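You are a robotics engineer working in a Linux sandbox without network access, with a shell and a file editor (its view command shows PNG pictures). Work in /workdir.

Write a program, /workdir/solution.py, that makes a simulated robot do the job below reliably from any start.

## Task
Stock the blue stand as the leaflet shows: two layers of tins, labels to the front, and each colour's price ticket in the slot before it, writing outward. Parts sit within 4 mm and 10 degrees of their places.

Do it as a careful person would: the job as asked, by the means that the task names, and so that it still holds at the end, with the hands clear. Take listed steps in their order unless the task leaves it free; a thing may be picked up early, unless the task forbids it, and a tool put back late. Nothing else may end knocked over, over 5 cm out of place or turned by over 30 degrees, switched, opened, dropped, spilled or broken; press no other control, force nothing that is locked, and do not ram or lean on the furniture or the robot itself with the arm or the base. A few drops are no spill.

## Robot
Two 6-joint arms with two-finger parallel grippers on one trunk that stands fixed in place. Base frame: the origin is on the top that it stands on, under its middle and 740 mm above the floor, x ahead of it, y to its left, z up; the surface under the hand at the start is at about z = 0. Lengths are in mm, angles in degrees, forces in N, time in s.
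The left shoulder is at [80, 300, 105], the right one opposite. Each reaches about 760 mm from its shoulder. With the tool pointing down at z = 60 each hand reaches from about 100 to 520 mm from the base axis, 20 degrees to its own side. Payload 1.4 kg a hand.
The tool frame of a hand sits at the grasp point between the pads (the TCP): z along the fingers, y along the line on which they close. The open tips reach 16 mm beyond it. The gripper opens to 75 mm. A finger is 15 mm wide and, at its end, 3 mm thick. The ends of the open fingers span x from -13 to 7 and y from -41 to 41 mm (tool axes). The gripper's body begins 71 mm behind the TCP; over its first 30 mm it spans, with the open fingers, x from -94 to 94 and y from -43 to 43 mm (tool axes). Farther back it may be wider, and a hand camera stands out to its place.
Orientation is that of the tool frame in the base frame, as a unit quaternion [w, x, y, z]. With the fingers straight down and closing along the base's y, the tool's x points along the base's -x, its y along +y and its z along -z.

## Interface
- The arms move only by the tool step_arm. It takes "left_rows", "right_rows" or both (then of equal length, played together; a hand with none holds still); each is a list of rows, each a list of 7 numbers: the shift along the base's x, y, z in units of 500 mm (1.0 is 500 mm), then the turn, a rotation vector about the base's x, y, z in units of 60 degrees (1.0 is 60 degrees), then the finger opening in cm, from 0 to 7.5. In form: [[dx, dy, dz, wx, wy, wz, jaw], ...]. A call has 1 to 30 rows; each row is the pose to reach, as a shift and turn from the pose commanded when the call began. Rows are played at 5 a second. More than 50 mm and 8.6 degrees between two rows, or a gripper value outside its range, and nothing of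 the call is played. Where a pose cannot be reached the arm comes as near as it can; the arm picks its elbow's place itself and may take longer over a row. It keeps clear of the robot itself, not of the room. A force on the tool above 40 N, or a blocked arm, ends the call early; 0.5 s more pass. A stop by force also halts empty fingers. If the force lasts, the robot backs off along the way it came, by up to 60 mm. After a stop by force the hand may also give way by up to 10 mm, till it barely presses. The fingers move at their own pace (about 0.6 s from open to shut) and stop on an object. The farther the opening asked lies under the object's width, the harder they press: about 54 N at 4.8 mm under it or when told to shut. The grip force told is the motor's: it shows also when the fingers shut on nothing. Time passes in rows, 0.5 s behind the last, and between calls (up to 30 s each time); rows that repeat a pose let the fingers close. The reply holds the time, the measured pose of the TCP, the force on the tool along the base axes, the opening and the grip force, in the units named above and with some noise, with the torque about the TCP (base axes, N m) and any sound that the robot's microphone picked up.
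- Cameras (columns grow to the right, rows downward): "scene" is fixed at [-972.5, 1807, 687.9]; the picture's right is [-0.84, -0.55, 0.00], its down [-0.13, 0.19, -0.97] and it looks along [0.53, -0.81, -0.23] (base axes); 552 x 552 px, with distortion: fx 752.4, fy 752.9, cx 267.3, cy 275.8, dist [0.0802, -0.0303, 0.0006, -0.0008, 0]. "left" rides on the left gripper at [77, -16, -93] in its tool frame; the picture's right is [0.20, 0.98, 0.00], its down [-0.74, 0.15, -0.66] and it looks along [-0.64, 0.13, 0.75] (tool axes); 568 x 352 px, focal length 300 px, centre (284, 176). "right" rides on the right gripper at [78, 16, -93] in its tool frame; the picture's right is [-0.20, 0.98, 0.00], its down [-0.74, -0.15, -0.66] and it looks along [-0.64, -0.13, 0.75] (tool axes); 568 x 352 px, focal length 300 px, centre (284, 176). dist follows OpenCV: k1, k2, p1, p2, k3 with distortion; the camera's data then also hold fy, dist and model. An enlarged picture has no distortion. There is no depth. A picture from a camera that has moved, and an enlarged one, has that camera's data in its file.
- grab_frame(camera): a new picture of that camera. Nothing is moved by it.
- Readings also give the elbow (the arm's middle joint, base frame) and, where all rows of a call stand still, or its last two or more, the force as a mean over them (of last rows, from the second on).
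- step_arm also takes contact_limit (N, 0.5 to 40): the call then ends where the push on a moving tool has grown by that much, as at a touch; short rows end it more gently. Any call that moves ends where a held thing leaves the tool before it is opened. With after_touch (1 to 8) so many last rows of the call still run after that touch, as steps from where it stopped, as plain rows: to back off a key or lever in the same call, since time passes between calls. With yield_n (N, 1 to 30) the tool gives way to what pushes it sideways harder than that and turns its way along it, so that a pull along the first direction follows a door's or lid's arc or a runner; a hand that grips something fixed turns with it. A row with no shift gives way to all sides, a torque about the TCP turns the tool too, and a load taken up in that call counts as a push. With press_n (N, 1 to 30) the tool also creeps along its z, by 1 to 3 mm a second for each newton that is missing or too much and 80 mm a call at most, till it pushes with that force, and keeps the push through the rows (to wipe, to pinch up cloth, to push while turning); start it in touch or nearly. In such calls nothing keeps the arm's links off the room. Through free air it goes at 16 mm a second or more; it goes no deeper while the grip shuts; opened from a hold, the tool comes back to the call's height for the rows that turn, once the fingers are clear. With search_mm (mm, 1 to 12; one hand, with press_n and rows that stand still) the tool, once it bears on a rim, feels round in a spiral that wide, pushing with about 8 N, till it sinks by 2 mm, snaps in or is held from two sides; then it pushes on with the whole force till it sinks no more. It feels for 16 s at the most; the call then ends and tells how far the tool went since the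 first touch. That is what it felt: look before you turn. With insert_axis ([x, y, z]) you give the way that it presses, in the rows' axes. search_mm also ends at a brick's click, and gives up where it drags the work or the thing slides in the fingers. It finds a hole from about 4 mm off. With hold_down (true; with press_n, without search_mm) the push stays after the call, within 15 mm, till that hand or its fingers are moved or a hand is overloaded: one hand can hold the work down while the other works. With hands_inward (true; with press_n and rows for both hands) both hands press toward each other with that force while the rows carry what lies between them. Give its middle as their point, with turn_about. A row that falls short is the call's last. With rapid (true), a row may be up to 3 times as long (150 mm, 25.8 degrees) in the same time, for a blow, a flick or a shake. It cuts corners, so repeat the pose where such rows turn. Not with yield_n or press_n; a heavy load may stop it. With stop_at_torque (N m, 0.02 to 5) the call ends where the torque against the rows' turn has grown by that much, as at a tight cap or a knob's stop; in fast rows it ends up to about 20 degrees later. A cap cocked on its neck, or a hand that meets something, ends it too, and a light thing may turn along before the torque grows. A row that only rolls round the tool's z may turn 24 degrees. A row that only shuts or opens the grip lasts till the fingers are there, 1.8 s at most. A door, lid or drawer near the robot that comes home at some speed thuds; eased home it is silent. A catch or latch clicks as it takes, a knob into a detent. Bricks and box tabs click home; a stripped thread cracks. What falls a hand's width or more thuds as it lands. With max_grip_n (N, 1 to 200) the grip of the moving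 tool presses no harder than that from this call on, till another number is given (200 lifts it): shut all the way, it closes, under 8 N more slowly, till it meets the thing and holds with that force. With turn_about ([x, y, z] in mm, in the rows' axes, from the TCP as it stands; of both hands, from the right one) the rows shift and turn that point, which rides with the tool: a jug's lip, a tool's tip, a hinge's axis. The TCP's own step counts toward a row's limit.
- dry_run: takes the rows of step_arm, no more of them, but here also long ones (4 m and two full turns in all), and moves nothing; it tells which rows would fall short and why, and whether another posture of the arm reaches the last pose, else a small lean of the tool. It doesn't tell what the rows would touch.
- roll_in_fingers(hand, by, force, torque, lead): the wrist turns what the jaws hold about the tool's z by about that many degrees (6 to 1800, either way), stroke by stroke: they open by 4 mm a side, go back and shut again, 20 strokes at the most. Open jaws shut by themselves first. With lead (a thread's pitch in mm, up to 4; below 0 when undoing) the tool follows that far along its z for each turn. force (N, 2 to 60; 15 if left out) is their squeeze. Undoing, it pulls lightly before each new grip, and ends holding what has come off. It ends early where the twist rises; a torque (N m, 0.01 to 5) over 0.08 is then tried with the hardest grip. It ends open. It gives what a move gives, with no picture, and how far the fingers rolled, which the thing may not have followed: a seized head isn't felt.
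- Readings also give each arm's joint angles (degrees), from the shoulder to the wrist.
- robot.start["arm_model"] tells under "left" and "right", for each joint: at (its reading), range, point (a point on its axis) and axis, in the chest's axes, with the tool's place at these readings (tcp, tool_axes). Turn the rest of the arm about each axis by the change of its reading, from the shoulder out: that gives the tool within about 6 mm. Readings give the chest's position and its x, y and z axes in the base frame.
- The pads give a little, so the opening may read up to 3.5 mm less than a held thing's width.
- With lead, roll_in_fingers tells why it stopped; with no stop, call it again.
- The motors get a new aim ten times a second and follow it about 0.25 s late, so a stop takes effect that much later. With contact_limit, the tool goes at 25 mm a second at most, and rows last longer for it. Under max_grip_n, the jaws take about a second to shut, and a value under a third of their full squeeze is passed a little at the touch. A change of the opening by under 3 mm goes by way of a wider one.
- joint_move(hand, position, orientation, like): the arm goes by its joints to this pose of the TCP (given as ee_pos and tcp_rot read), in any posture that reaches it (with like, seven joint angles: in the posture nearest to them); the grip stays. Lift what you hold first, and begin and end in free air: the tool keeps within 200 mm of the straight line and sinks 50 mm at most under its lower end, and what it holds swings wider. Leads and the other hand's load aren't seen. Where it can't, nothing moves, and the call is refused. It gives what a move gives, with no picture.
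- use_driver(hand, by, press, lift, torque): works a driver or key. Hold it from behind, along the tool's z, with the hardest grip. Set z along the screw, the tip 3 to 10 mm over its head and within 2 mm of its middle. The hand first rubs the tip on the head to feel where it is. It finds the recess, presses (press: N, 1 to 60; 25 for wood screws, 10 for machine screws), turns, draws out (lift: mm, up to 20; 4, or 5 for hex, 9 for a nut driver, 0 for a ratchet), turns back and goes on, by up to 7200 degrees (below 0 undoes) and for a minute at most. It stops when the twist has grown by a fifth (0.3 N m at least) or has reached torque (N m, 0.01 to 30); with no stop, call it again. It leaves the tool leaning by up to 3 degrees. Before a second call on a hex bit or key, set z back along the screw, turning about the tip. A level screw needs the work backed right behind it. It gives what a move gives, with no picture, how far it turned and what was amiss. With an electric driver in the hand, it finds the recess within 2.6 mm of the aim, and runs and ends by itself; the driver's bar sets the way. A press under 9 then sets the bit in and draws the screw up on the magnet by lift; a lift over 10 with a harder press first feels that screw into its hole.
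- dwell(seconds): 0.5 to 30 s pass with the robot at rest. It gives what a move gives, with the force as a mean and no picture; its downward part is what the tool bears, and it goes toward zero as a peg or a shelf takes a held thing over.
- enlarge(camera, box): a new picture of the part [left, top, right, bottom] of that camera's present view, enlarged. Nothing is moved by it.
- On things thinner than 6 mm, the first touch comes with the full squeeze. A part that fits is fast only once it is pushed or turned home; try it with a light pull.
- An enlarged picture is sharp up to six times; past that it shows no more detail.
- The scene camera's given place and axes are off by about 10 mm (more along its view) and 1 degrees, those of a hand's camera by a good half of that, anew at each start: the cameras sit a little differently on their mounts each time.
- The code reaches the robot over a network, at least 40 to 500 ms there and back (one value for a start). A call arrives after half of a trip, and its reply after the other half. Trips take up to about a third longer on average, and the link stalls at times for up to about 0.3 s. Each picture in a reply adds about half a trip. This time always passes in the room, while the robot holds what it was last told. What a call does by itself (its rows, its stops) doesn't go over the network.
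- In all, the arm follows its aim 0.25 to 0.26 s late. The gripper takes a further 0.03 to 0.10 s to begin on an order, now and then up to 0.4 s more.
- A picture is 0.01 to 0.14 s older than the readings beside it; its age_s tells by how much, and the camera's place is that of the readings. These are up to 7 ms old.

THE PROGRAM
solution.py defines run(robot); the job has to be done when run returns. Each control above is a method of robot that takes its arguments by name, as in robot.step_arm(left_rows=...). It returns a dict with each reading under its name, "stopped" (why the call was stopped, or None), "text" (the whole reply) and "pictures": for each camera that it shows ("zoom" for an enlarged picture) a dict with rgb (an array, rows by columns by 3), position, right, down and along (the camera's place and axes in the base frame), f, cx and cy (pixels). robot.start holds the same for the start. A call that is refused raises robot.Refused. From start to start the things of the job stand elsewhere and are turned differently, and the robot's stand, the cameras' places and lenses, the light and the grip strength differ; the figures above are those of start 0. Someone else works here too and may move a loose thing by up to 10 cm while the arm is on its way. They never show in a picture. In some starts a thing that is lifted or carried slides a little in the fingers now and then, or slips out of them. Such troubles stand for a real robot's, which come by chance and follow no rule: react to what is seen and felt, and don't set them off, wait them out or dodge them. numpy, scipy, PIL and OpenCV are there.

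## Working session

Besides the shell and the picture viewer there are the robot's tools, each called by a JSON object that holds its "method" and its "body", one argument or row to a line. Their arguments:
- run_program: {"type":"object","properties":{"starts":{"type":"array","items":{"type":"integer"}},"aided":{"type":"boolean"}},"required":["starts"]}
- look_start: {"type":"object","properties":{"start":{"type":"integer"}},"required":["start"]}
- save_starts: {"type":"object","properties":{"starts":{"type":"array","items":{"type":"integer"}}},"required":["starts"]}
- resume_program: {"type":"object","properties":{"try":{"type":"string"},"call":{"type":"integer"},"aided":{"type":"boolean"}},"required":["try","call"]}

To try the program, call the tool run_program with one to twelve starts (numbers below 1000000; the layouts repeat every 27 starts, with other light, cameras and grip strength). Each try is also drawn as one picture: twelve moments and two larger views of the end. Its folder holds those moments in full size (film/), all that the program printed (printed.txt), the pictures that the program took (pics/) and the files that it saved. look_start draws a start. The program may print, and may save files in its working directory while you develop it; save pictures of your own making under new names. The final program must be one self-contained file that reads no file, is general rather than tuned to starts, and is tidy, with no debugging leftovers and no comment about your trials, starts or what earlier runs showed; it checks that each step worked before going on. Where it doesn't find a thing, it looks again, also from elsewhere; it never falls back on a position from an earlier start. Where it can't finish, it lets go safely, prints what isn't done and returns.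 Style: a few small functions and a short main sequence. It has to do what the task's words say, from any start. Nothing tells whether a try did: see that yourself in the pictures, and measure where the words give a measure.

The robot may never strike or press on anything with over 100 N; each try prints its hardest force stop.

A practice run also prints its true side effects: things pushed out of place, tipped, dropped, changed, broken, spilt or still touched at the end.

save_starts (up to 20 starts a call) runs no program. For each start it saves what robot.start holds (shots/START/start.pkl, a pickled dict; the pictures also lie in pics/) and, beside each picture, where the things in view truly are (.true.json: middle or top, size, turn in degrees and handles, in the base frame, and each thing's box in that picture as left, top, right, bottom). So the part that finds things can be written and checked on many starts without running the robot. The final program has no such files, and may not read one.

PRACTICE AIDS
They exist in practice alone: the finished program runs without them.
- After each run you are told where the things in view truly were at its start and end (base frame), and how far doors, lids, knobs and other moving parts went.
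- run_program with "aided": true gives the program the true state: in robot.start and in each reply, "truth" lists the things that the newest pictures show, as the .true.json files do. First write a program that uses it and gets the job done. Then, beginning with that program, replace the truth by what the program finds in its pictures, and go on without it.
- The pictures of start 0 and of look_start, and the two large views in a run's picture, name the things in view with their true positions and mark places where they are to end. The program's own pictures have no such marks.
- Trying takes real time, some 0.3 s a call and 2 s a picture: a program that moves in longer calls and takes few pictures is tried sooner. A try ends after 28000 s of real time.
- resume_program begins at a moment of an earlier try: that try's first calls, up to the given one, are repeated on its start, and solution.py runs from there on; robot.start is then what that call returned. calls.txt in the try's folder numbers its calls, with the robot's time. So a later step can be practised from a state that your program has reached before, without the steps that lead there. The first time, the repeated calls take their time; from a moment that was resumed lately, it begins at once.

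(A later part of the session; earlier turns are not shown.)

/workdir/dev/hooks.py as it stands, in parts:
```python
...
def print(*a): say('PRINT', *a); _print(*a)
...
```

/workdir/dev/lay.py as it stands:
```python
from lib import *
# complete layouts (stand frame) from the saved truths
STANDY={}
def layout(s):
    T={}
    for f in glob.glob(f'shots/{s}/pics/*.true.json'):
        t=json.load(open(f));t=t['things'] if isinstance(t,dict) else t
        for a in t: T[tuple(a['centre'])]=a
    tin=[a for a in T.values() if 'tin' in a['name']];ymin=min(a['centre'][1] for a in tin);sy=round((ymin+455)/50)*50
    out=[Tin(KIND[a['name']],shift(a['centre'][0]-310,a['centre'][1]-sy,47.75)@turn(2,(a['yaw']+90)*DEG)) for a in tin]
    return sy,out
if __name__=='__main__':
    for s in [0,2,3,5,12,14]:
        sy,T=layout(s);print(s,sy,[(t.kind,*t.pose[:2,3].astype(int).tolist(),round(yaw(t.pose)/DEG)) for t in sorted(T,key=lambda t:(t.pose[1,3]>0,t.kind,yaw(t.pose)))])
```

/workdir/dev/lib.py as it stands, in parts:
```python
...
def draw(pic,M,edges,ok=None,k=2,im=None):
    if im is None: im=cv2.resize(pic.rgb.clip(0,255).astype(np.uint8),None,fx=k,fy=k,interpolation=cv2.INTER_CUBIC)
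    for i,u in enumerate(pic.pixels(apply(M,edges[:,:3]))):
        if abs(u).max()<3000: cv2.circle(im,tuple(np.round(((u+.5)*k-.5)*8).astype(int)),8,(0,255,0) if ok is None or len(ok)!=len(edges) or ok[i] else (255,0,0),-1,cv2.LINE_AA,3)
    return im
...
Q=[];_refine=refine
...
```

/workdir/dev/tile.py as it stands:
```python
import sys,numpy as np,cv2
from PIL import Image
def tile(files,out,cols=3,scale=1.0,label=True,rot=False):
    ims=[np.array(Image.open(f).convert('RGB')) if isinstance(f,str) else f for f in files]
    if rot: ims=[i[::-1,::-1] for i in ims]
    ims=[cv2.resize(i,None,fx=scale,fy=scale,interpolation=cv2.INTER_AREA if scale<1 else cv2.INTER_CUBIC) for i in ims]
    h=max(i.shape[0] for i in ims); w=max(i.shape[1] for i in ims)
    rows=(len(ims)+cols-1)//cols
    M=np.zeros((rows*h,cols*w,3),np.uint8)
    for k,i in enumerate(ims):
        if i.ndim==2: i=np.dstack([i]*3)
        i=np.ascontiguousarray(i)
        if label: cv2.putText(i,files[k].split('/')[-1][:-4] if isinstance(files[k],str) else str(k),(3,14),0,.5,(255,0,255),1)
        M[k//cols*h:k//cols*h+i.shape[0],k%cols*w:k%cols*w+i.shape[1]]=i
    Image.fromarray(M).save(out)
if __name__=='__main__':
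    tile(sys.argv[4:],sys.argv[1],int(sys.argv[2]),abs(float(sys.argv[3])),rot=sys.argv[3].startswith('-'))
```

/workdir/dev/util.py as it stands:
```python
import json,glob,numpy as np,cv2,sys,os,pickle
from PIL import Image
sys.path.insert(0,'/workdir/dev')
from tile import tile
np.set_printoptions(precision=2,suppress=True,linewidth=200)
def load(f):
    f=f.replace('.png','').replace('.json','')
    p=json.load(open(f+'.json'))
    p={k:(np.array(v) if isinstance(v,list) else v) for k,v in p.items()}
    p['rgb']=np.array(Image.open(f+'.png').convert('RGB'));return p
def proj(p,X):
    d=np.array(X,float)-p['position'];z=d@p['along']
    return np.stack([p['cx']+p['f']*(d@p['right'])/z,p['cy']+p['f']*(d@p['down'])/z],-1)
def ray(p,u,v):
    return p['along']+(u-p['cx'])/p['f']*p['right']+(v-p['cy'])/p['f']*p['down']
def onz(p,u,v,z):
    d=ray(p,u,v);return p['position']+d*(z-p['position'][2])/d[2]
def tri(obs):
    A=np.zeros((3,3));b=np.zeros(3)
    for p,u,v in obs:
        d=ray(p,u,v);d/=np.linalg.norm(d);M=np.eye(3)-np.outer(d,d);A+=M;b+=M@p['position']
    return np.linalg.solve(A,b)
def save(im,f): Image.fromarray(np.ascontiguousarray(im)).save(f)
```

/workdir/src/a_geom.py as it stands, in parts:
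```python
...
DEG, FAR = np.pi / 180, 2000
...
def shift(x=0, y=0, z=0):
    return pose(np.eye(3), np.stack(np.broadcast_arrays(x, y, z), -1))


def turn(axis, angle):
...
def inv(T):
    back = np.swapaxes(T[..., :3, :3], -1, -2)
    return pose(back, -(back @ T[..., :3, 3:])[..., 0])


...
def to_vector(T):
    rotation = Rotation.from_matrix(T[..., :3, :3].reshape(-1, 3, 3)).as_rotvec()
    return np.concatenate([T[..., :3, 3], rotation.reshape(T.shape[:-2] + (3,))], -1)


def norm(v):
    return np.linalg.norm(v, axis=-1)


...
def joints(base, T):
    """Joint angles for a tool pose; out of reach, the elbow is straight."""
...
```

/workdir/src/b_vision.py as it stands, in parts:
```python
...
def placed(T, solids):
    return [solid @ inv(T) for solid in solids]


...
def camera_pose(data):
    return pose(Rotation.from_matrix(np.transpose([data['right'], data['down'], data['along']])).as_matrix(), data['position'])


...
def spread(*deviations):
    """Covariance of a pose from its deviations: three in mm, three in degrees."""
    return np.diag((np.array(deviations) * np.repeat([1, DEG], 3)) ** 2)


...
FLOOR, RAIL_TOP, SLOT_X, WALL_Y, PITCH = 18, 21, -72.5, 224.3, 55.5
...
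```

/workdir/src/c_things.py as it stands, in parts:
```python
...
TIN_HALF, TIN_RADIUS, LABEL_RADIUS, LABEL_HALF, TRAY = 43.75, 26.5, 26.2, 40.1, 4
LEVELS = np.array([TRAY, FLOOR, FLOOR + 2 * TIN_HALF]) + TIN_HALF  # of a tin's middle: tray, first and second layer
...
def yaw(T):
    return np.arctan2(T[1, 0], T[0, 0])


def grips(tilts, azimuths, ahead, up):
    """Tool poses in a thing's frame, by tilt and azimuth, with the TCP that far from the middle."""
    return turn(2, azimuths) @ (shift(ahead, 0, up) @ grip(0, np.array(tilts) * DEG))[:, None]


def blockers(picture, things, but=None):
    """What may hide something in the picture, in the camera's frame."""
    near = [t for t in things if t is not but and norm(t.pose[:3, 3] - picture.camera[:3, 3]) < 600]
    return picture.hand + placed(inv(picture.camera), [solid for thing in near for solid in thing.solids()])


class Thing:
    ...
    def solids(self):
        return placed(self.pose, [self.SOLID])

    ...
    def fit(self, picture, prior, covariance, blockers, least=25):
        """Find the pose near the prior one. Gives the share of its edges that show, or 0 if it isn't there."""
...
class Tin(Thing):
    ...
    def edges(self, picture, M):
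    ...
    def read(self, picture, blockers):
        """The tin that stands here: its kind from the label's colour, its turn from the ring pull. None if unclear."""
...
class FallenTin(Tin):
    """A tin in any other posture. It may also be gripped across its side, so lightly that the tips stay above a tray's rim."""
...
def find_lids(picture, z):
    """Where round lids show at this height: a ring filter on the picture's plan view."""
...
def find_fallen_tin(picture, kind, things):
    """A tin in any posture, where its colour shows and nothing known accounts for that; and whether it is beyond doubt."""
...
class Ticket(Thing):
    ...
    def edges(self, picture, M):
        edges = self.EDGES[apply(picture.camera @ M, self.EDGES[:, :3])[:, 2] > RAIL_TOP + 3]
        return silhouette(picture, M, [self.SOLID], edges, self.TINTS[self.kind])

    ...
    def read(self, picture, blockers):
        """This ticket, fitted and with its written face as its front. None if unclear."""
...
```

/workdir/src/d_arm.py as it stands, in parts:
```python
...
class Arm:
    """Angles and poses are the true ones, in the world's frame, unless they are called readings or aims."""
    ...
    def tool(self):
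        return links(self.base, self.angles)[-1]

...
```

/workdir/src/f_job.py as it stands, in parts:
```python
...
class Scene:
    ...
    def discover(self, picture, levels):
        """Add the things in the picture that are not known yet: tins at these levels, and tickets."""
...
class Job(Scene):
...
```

View /workdir/dev/a.png

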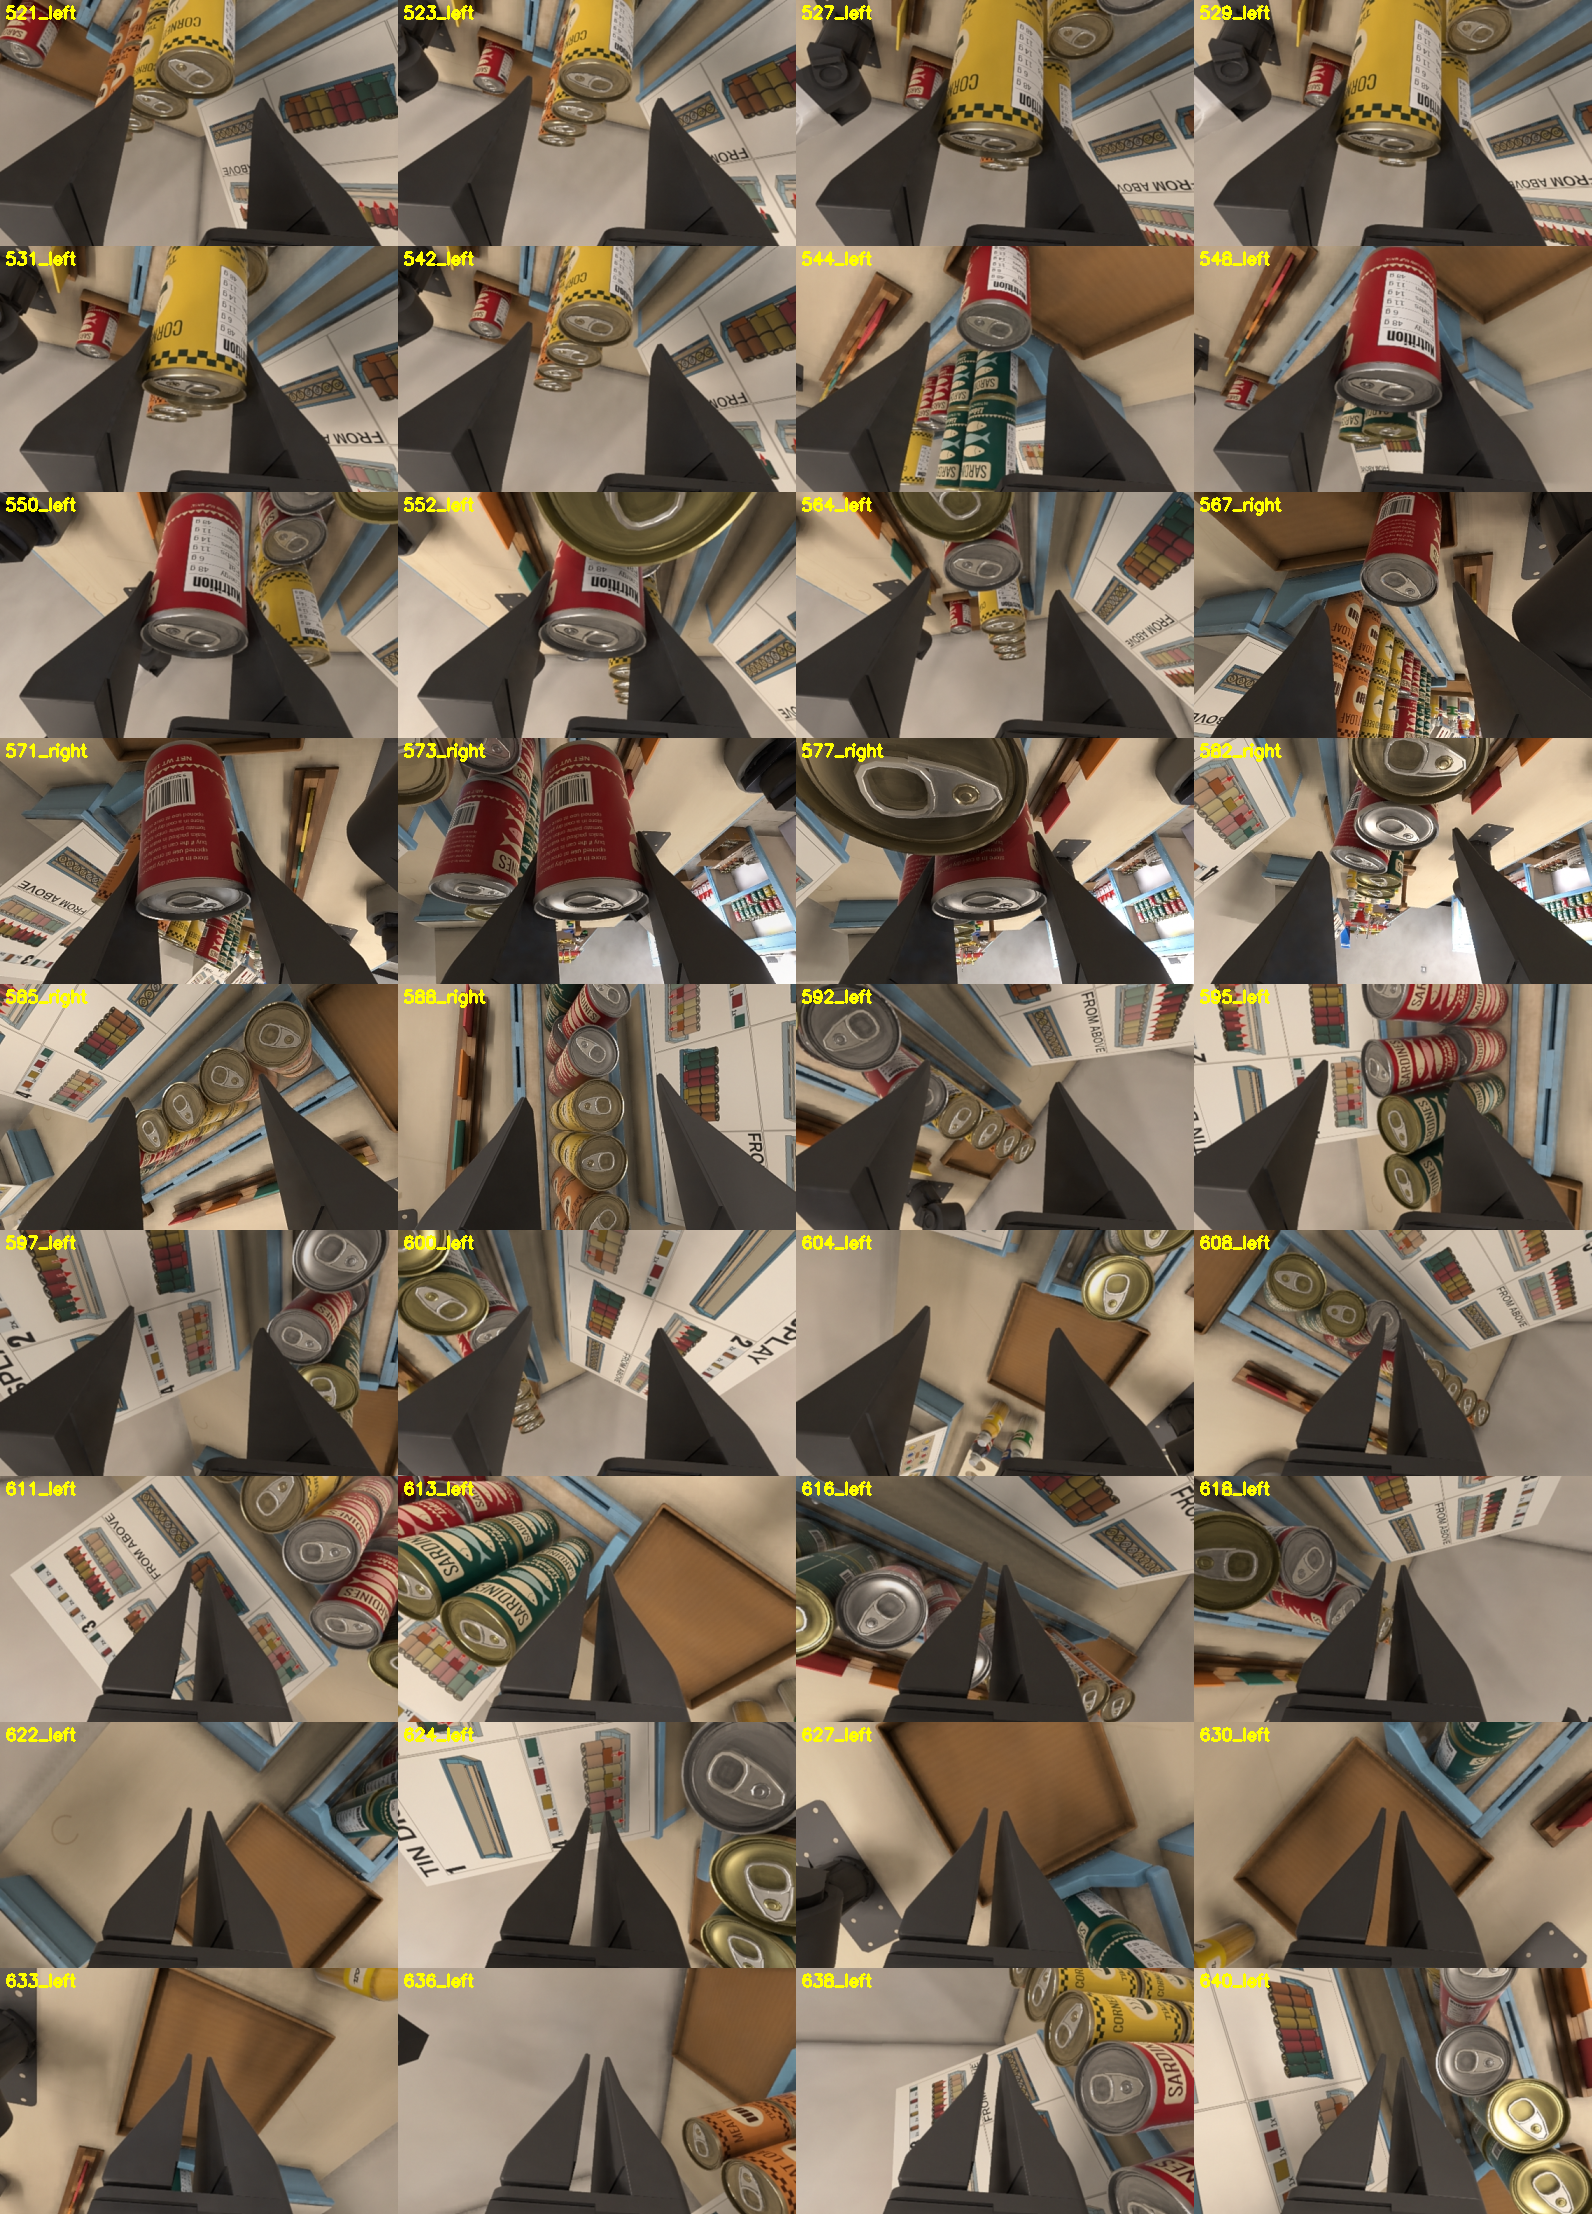

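```bash
cd /workdir; python3 - <<'E'
import cv2,numpy as np,glob
ims=[]
for n in (550,552,564,567,573,582,588,595):
    f=glob.glob('runs/025_start307/pics/%d_*.png'%n)[0];im=cv2.resize(cv2.imread(f),None,fx=1.4,fy=1.4,interpolation=cv2.INTER_CUBIC);cv2.putText(im,str(n),(5,25),0,.9,(0,255,255),2);ims.append(im)
cv2.imwrite('dev/a.png',np.vstack([np.hstack(ims[i:i+2]) for i in range(0,8,2)]))
E
awk '$1>=478 && $1<=535' runs/025_start307/calls.txt | awk '{printf "%s:%d%s ", $1,$2,substr($4,1,1)}'; ls runs/025_start307/film
```

```text
478:947s 479:947g 480:949s 481:950s 482:951s 483:952s 484:954s 485:955s 486:956s 487:957s 488:959s 489:961s 490:961g 491:966s 492:966g 493:968s 494:970s 495:973s 496:973g 497:977s 498:977g 499:979s 500:979g 501:981s 502:983s 503:984s 504:985s 505:986s 506:988s 507:989s 508:991s 509:992s 510:994s 511:994g 512:1000s 513:1005s 514:1005g 515:1009s 516:1010s 517:1014s 518:1014g 519:1019s 520:1020g 521:1022s 522:1022s 523:1023s 524:1024g 525:1025s 526:1026s 527:1027s 528:1029s 529:1029g 530:1034s 531:1034g 532:1040s 533:1046s 534:1046g 535:1050s 00_0s.png
01_50s.png
02_114s.png
03_200s.png
04_315s.png
05_486s.png
06_752s.png
07_931s.png
08_1149s.png
09_1419s.png
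10_1752s.png
11_2113s.png
```

View /workdir/dev/a.png

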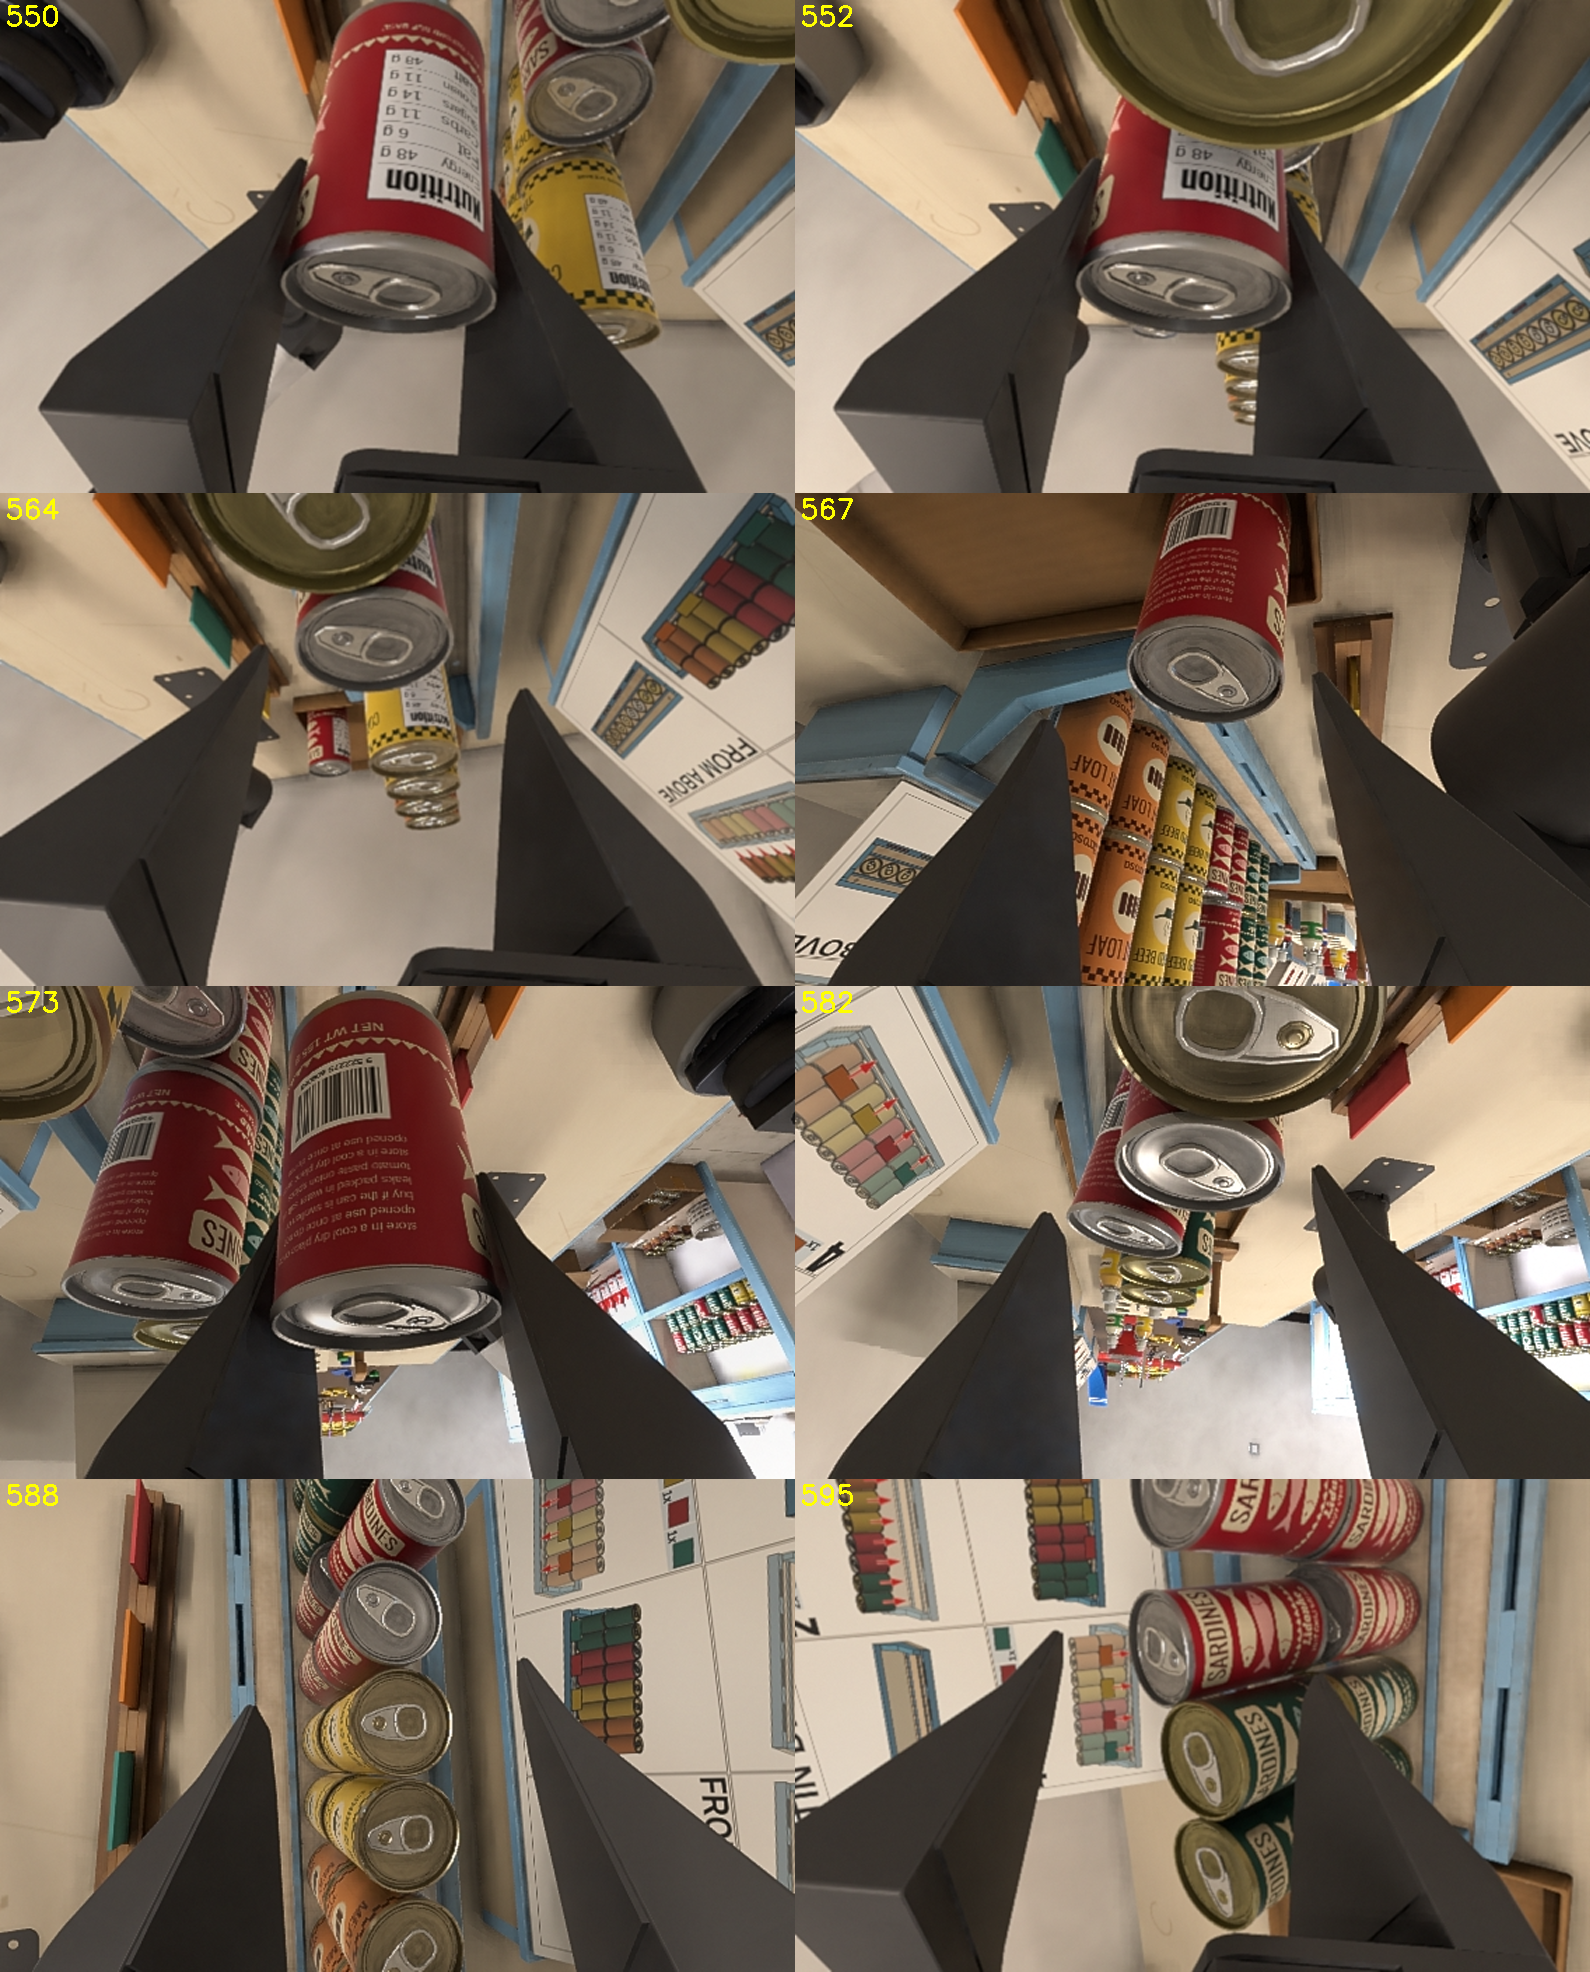

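```bash
cd /workdir; cat dev/lib.py; sed -n 1,60p dev/fake.py; ls shots | head -40
```

```text
import sys;sys.path.insert(0,'/workdir/dev')
from util import *
import time
for f in sorted(glob.glob('/workdir/src/[a-z]_*.py')): exec(compile(open(f).read(),f,'exec'))
def fingers(gap):
    v = np.vstack([box((-11, 0, 15), (5, 3, 16)), box((-88, 0, -80), (14, 22, -62))]) + [0, gap / 2, 0]
    return [v, v * [1, -1, 1]]
BASE={'left':shift(60,300,105),'right':shift(60,-300,105)}
def draw(pic,M,edges,ok=None,k=2,im=None):
    if im is None: im=cv2.resize(pic.rgb.clip(0,255).astype(np.uint8),None,fx=k,fy=k,interpolation=cv2.INTER_CUBIC)
    for i,u in enumerate(pic.pixels(apply(M,edges[:,:3]))):
        if abs(u).max()<3000: cv2.circle(im,tuple(np.round(((u+.5)*k-.5)*8).astype(int)),8,(0,255,0) if ok is None or len(ok)!=len(edges) or ok[i] else (255,0,0),-1,cv2.LINE_AA,3)
    return im
KIND={'sardine tin':0,'chili sardine tin':1,'corned beef tin':2,'meat loaf tin':3}
def things(L):
    T={}
    for e in L:
        t=e['truth'];t=t['things'] if isinstance(t,dict) else t
        for a in t or []: T[tuple(a['centre'])]=a
    return list(T.values())
def cam_of(e,x):
    k=4+12*(e['arm']=='right');mt=e['mount']@from_vector(x[k+6:k+12]);S=shift(*x[:3])@turn(2,x[3])
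    C=S@inv(e['M']) if 'M' in e else links(BASE[e['arm']],e['q']+x[k:k+6])[-1]@mt
    return C,mt
Q=[];_refine=refine
def refine(*a):
    r=_refine(*a);Q.append((r[2].sum(),r[2].mean()));return r
# planner test without pictures: python3 dev/fake.py [t] starts...
from lay import *
TR=[(0,-84,-370,-35),(0,64,-454,-22),(1,-82,-287,-28),(1,-8,-328,-23),(1,-9,-412,69),(2,-84,-452,-21),(3,66,-286,33),(3,66,-370,50)]
TL=[(0,-59,445,22),(0,84,359,59),(1,-65,280,45),(2,84,275,-61),(2,9,319,-9),(2,89,441,4),(3,14,402,-17),(3,-62,364,14)]
def full(s):
    sy,T=layout(s);out=[]
    for tp,sg in ((TR,-1),(TL,1)):
        tp=np.array(tp,float);A=[t for t in T if t.pose[1,3]*sg>0];z=np.array([complex(*t.pose[:2,3]) for t in A]);w=tp[:,1]+1j*tp[:,2];best=None
        for a in np.arange(-15,16,1.):
            r=np.exp(1j*a*DEG)
            for i in np.nonzero(tp[:,0]==A[0].kind)[0]:
                p=(w-w[i])*r+z[0];e=sum(abs(p[tp[:,0]==t.kind]-zz).min() for t,zz in zip(A,z))
                if best is None or e<best[0]: best=e,p,a
        out+=[Tin(int(k),shift(p.real,p.imag,47.75)@turn(2,(y+best[2])*DEG)) for (k,_,_,y),p in zip(tp,best[1])]
    A={tuple(a['centre']):a for f in glob.glob(f'shots/{s}/pics/*.true.json') for t in [json.load(open(f))] for a in (t['things'] if isinstance(t,dict) else t) if 'ticket' in a['name']}
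    A=sorted(A.values(),key=lambda a:-a['centre'][1]);T=shift(A[0]['centre'][0]-310,A[0]['centre'][1]-sy,29)@turn(2,(A[0]['yaw']+90)*DEG)
    i=min(range(4),key=lambda i:abs(T[1,3]+(i-1.5)*100)) if norm(np.subtract(A[0]['centre'],A[-1]['centre']))<290 else 0
    return sy,out+[Ticket(k,T@shift(y=(i-j)*100)) for j,k in enumerate((1,3,0,2))]
class R: pass
def make(s,seed=0):
    rg=np.random.default_rng(s+100*seed);sy,tins=full(s);rb=R();rb.start=pickle.load(open(f'shots/{s}/start.pkl','rb'));job=Job(rb);job.things=tins;st=dict(rows=0,ops=[],minc=99)
    for arm in job.arms:
        arm.params=USUAL.copy();arm.params[9:12]=rg.normal(size=3)*[2.4,1.4,2.8]*DEG;arm.params[:3]=-6+4.3*arm.params[9]/DEG+rg.normal()*2,-sy-50+rg.normal()*2,-3;arm.sights=[1];arm.reading=arm.aim=PARKED
        def play(aims,arm=arm,**o):
            T=links(arm.nominal,np.vstack([arm.aim,aims]))[-1];d=to_vector(inv(T[:-1])@T[1:]);assert norm(d[:,:3]).max()<50 and norm(d[:,3:]).max()<8.6*DEG and len(aims)<=30,(norm(d[:,:3]).max(),norm(d[:,3:]).max()/DEG,len(aims))
            arm.reading=arm.aim=aims[-1];st['rows']+=len(aims)+4;arm.gap=max(arm.jaw,53 if not hasattr(job,'cur') else job.cur.WIDTH)
            if arm.held: arm.held.pose=arm.tool@inv(arm.hold)
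        arm.play=play;arm.snap=lambda things:type('P',(),dict(hand=[],camera=np.eye(4)))
    job.discover=job.locate=job.measure=job.catch_up=job.check_hold=lambda *a:None
    def forget(t,r):
        if t.fallen and t.near(Tin.at_rest(t),8,7): job.note(Tin(t.kind,t.pose))
    job.forget=forget;adv=job.advance
    def advance(goals):
        n=len(st['ops']);adv(goals)
        if all(o=='!' for o in st['ops'][n:]): st['ops'].append('X')
    job.advance=advance;job.goal=None
    take=job.take;choose=job.best_plan
    def tk(arm,thing,hold):
        job.cur=thing;st['ops'].append('%s%s%d'%('grYO'[thing.kind],arm.name[0].upper(),round(np.arctan2(-hold[2,0],-hold[2,2])/DEG))+'F'*thing.fallen);return take(arm,thing,hold)
    def ch(goal,spare):
        if spare<4: st['ops'].append('!')
        job.goal=goal;job.before=list(job.things);return choose(goal,spare)
    job.take=tk;job.best_plan=ch
    return job,st,sy
Thing.fit=lambda *a:True
PLAY*=0;SAG*=0
def goals():
    lower, upper = ([Tin(k // 2, shift(0, (3.5 - k) * PITCH, z)) for k in range(8)] for z in LEVELS[1:])
    return lower,upper,[Ticket(k, Ticket(k, shift(SLOT_X, y, Ticket.LEVEL)).at_rest()) for k, y in enumerate(SLOT_YS)]
if __name__=='__main__':
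  only=sys.argv[1]=='t'
  for s in map(int,sys.argv[1+only:]):
    job,st,sy=make(s,int(os.environ.get('SEED',0)));t0=time.time();G=goals()
    if only: job.things=G[0]+G[1]+job.things[-4:]
    try:
        for g in G: job.stages.append(farthest_first(g,job.arms) if g is not G[2] else tightest_first(g,job.arms,job.things));job.fill();st['ops'].append('|')
        r='ok'
    except (Trouble,KeyError) as e: r='FAIL %s %s'%(e,job.goal)
    print(s,sy,r,len(st['ops']),'%ds cpu %ds'%(st['rows']/5,time.time()-t0),' '.join(st['ops']),flush=True)
0
1
10
11
12
13
14
15
16
17
18
19
2
20
21
22
23
24
25
26
3
34
4
5
6
8
9
```

```bash
cd /workdir; export OMP_NUM_THREADS=1 PYTHONPATH=$PYTHONPATH:dev; cat dev/util.py; cat > dev/t10.py <<'E'
from lib import *
import pickle
class R: pass
for s in (0,1,10,34):
    rb=R();rb.start=pickle.load(open(f'shots/{s}/start.pkl','rb'))
    print([ (to_vector(Arm(rb,n).seat)/np.repeat([1,DEG],3)).round(1) for n in ('left','right')])
E
timeout 100 python3 dev/t10.py
```

```text
import json,glob,numpy as np,cv2,sys,os,pickle
from PIL import Image
sys.path.insert(0,'/workdir/dev')
from tile import tile
np.set_printoptions(precision=2,suppress=True,linewidth=200)
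def load(f):
    f=f.replace('.png','').replace('.json','')
    p=json.load(open(f+'.json'))
    p={k:(np.array(v) if isinstance(v,list) else v) for k,v in p.items()}
    p['rgb']=np.array(Image.open(f+'.png').convert('RGB'));return p
def proj(p,X):
    d=np.array(X,float)-p['position'];z=d@p['along']
    return np.stack([p['cx']+p['f']*(d@p['right'])/z,p['cy']+p['f']*(d@p['down'])/z],-1)
def ray(p,u,v):
    return p['along']+(u-p['cx'])/p['f']*p['right']+(v-p['cy'])/p['f']*p['down']
def onz(p,u,v,z):
    d=ray(p,u,v);return p['position']+d*(z-p['position'][2])/d[2]
def tri(obs):
    A=np.zeros((3,3));b=np.zeros(3)
    for p,u,v in obs:
        d=ray(p,u,v);d/=np.linalg.norm(d);M=np.eye(3)-np.outer(d,d);A+=M;b+=M@p['position']
    return np.linalg.solve(A,b)
def save(im,f): Image.fromarray(np.ascontiguousarray(im)).save(f)
[array([ 77.3, -17.1, -93.4, -34.2, -27.9,  74.7]), array([ 77.7,  15.5, -93.8, -29.4, -36.3,  96.8])]
[array([ 78.2, -15.1, -93.4, -34.3, -28. ,  74.7]), array([ 77.4,  16.6, -93.9, -29.5, -36.3,  96.8])]
[array([ 77.3, -14.7, -93.4, -34.3, -28.1,  74.7]), array([ 77.1,  16.8, -93.5, -29.4, -36.3,  96.7])]
[array([ 78.3, -14.6, -93.1, -34.4, -28. ,  74.6]), array([ 77.2,  16.9, -93.5, -29.6, -36.3,  96.7])]
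```

```bash
cd /workdir; export OMP_NUM_THREADS=1 PYTHONPATH=$PYTHONPATH:dev; cat > dev/replay.py <<'E'
# replay the pictures of a clean run
from lib import *
class R:
    Refused=KeyError
    def grab_frame(s,camera): return dict(pictures={camera:s.data})
def files(d): return {int(os.path.basename(f).split('_')[0]):f for f in sorted(glob.glob(d+'/pics/*.png')) if 'scene' not in f and not os.path.basename(f).startswith('000')}
def opened(d,upto=70):
    rb=R();rb.start=pickle.load(open('shots/0/start.pkl','rb'));job=Job(rb);job.F=files(d)
    def snap(n,gap,things,held=None):
        f=job.F[n];arm=job.arms['right' in f];rb.data=load(f);arm.reading=joints(arm.nominal,camera_pose(rb.data)@inv(arm.seat));arm.gap=gap;arm.held=held
        return arm,arm.snap(things)
    job.snap=snap
    for n in sorted(job.F):
        if n<=upto:
            arm,p=snap(n,8,job.things)
            if len(arm.sights)>4: job.discover(p,LEVELS[:1])
    return job
def goals(): return [Tin(k // 2, shift(0, (3.5 - k) * PITCH, z)) for z in LEVELS[1:] for k in range(8)]
def brief(T): return '(%.1f %.1f %.1f y%.1f t%.1f)' % (*T[:3, 3], yaw(T) / DEG, np.arccos(min(T[2, 2], 1)) / DEG)
E
cat > dev/t10.py <<'E'
from replay import *
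job=opened('runs/025_start307',75);print([len(a.sights) for a in job.arms],[a.params[6:12]/DEG for a in job.arms])
G=goals();ims=[]
for n,gap in ((542,75),(544,75),(564,75),(567,75),(573,53),(577,53),(582,75),(585,75),(588,75),(592,75),(595,75),(597,75),(608,8),(611,8),(616,8),(638,8)):
    things=[g for i,g in enumerate(G) if i!=10 and (i!=11 or n>580)]
    h=None
    if gap==53: h=Tin(1,np.eye(4))
    arm,p=job.snap(n,gap,things,h);arm.held=None
    t=FallenTin(1,G[10].pose if n<580 else shift(17,90,148)@turn(2,13*DEG));r=t.fit(p,t.pose,spread(5,5,2,3,3,5),blockers(p,things));q=Q[-1]
    lids=[T for T in find_lids(p,LEVELS[2]+TIN_HALF) if norm(T[:2,3]-(10,85))<30]
    rd=[Tin(None,T).read(p,blockers(p,things)) for T in lids]
    print(n,arm.name,'tool',brief(arm.tool),'touch',(arm.tool-inv(arm.touch_up)@arm.tool)[:3,3],'| tin',round(r,2),q[0],brief(t.pose),'lids',[T[:2,3] for T in lids],[x and brief(x.pose) for x in rd], [Q[-1]] if lids else '')
    if n>590:
        t,sure=find_fallen_tin(p,1,things);print('      fallen',t and (type(t).__name__,brief(t.pose)),sure)
E
timeout 500 python3 dev/t10.py
```

```text
[9, 10] [array([ 0.  , -0.17, -0.03,  0.48,  0.64,  1.91]), array([-0.  , -0.  , -0.34, -0.65,  0.01, -6.05])]
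542 left tool (-0.8 -4.1 224.7 y100.2 t152.3) touch [0.07 0.01 0.34] | tin 0 109 (0.0 83.2 149.2 y0.0 t0.0) lids [] [] 
544 left tool (-82.4 299.5 125.2 y118.4 t159.8) touch [ 0.15 -0.    0.13] | tin 0 36 (0.0 83.2 149.2 y0.0 t0.0) lids [] [] 
564 left tool (8.9 99.1 225.4 y65.8 t154.3) touch [0. 0. 0.] | tin 0.77 94 (1.9 83.9 148.4 y0.8 t1.0) lids [array([ 1.65, 87.38])] [None] [(np.int64(94), np.float64(0.7704918032786885))]
567 right tool (-127.2 -294.2 125.9 y-98.2 t159.8) touch [-0.08  0.3   0.01] | tin 1.0 66 (1.6 86.2 148.9 y1.7 t0.4) lids [] [] 
573 right tool (-71.8 29.5 196.5 y-69.5 t160.0) touch [0. 0. 0.] | tin 0.82 176 (1.7 83.2 147.8 y1.0 t0.4) lids [] [] 
577 right tool (-23.8 28.2 178.8 y-69.8 t160.0) touch [0. 0. 0.] | tin 0 25 (0.0 83.2 149.2 y0.0 t0.0) lids [] [] 
582 right tool (5.4 13.2 219.7 y-65.8 t154.7) touch [-0.35 -0.06 -0.15] | tin 0.74 106 (17.6 89.3 146.8 y13.3 t8.6) lids [] [] 
585 right tool (-30.8 -142.6 282.7 y-42.6 t134.9) touch [ 0.04  0.31 -0.35] | tin 0 351 (17.0 90.0 148.0 y13.0 t0.0) lids [] [] 
588 right tool (-34.8 -38.8 278.6 y119.2 t129.4) touch [-0.23  0.09 -0.  ] | tin 0.93 142 (17.8 91.6 145.7 y14.5 t8.8) lids [array([ 9.87, 78.17])] [None] [(np.int64(142), np.float64(0.9281045751633987))]
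592 left tool (39.5 44.0 274.4 y42.0 t141.3) touch [-0.21 -0.2  -0.15] | tin 0.84 73 (19.9 93.3 145.7 y12.6 t3.3) lids [array([21.75, 95.13])] [None] [(np.int64(73), np.float64(0.8390804597701149))]
      fallen None False
595 left tool (-47.9 103.4 231.7 y-122.0 t128.2) touch [-0.07  0.43  0.14] | tin 0.89 200 (16.9 90.2 148.2 y13.2 t8.2) lids [array([14.82, 90.82])] [None] [(np.int64(200), np.float64(0.8928571428571429))]
      fallen None False
597 left tool (53.8 52.2 284.3 y-115.9 t146.5) touch [-0.24 -0.29 -0.17] | tin 0.89 143 (17.2 90.1 149.0 y13.4 t8.0) lids [array([21.65, 91.  ])] ['(22.6 92.6 147.8 y11.3 t0.3)'] [(np.int64(78), np.float64(0.5531914893617021))]
      fallen None False
608 left tool (-27.9 149.6 324.8 y42.4 t135.6) touch [-0.01 -0.15 -0.01] | tin 0.55 56 (19.9 92.7 145.6 y12.4 t5.2) lids [array([20.6, 95.6])] [None] [(np.int64(56), np.float64(0.5544554455445545))]
      fallen ('FallenTin', '(-116.9 132.4 40.4 y-169.4 t84.8)') False
611 left tool (11.1 -6.9 289.6 y-153.0 t139.2) touch [0. 0. 0.] | tin 0.82 147 (16.7 90.7 145.9 y14.2 t8.9) lids [array([17.77, 88.53])] [None] [(np.int64(86), np.float64(0.4673913043478261))]
      fallen None False
616 left tool (71.5 46.3 226.3 y24.7 t152.4) touch [ 0.07 -0.06 -0.38] | tin 0 44 (17.0 90.0 148.0 y13.0 t0.0) lids [array([22.48, 91.77])] [None] [(np.int64(44), np.float64(0.43564356435643564))]
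      fallen ('FallenTin', '(-123.9 119.7 30.5 y174.3 t91.0)') False
638 left tool (7.3 11.4 251.5 y-169.3 t105.3) touch [0. 0. 0.] | tin 0.78 51 (17.0 91.1 147.2 y13.9 t8.5) lids [] [] 
      fallen None False
```

```bash
cd /workdir; export OMP_NUM_THREADS=1 PYTHONPATH=$PYTHONPATH:dev; cat > dev/t10.py <<'E'
from replay import *
job=opened('runs/025_start307',75)
G=goals();ims=[]
for n,gap in ((564,75),(567,75),(571,53),(573,53),(577,53),(582,75)):
    things=[g for i,g in enumerate(G) if i!=11]
    arm,p=job.snap(n,gap,things,Tin(1,np.eye(4)) if gap==53 else None);arm.held=None;im=None
    if gap==53:
        best=[]
        for az in np.arange(0,360,20):
            h=grips([20],np.array([az])*DEG,0,TIN_HALF-22)[0,0];t=Tin(1,arm.tool@inv(h));r=t.fit(p,t.pose,spread(4,4,4,5,5,10),p.hand+ (placed(inv(p.camera),G[12].solids()) if n==577 else []));best.append((r*Q[-1][0],r,t))
        _,r,t=max(best,key=lambda b:b[0]);print(n,r,brief(t.pose),'hold',brief(inv(t.pose)@arm.tool))
    if n>572:
        for g in ([t] if gap==53 else [])+[G[10],G[12]]:
            M=inv(p.camera)@g.pose;im=draw(p,M,g.edges(p,M),None,2,im)
        ims.append(im)
save(np.vstack(ims),'dev/a.png')
E
timeout 500 python3 dev/t10.py
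```

```text
571 0.8661417322834646 (-111.9 -280.5 149.6 y-33.1 t24.3) hold (-1.5 2.0 20.4 y-69.5 t160.0)
573 0.8700787401574803 (-69.8 27.6 175.5 y0.2 t0.3) hold (-1.9 1.9 21.0 y-69.8 t160.0)
577 0.6259541984732825 (-22.0 26.7 157.7 y42.7 t0.3) hold (-0.2 2.4 21.2 y-112.5 t160.3)
```

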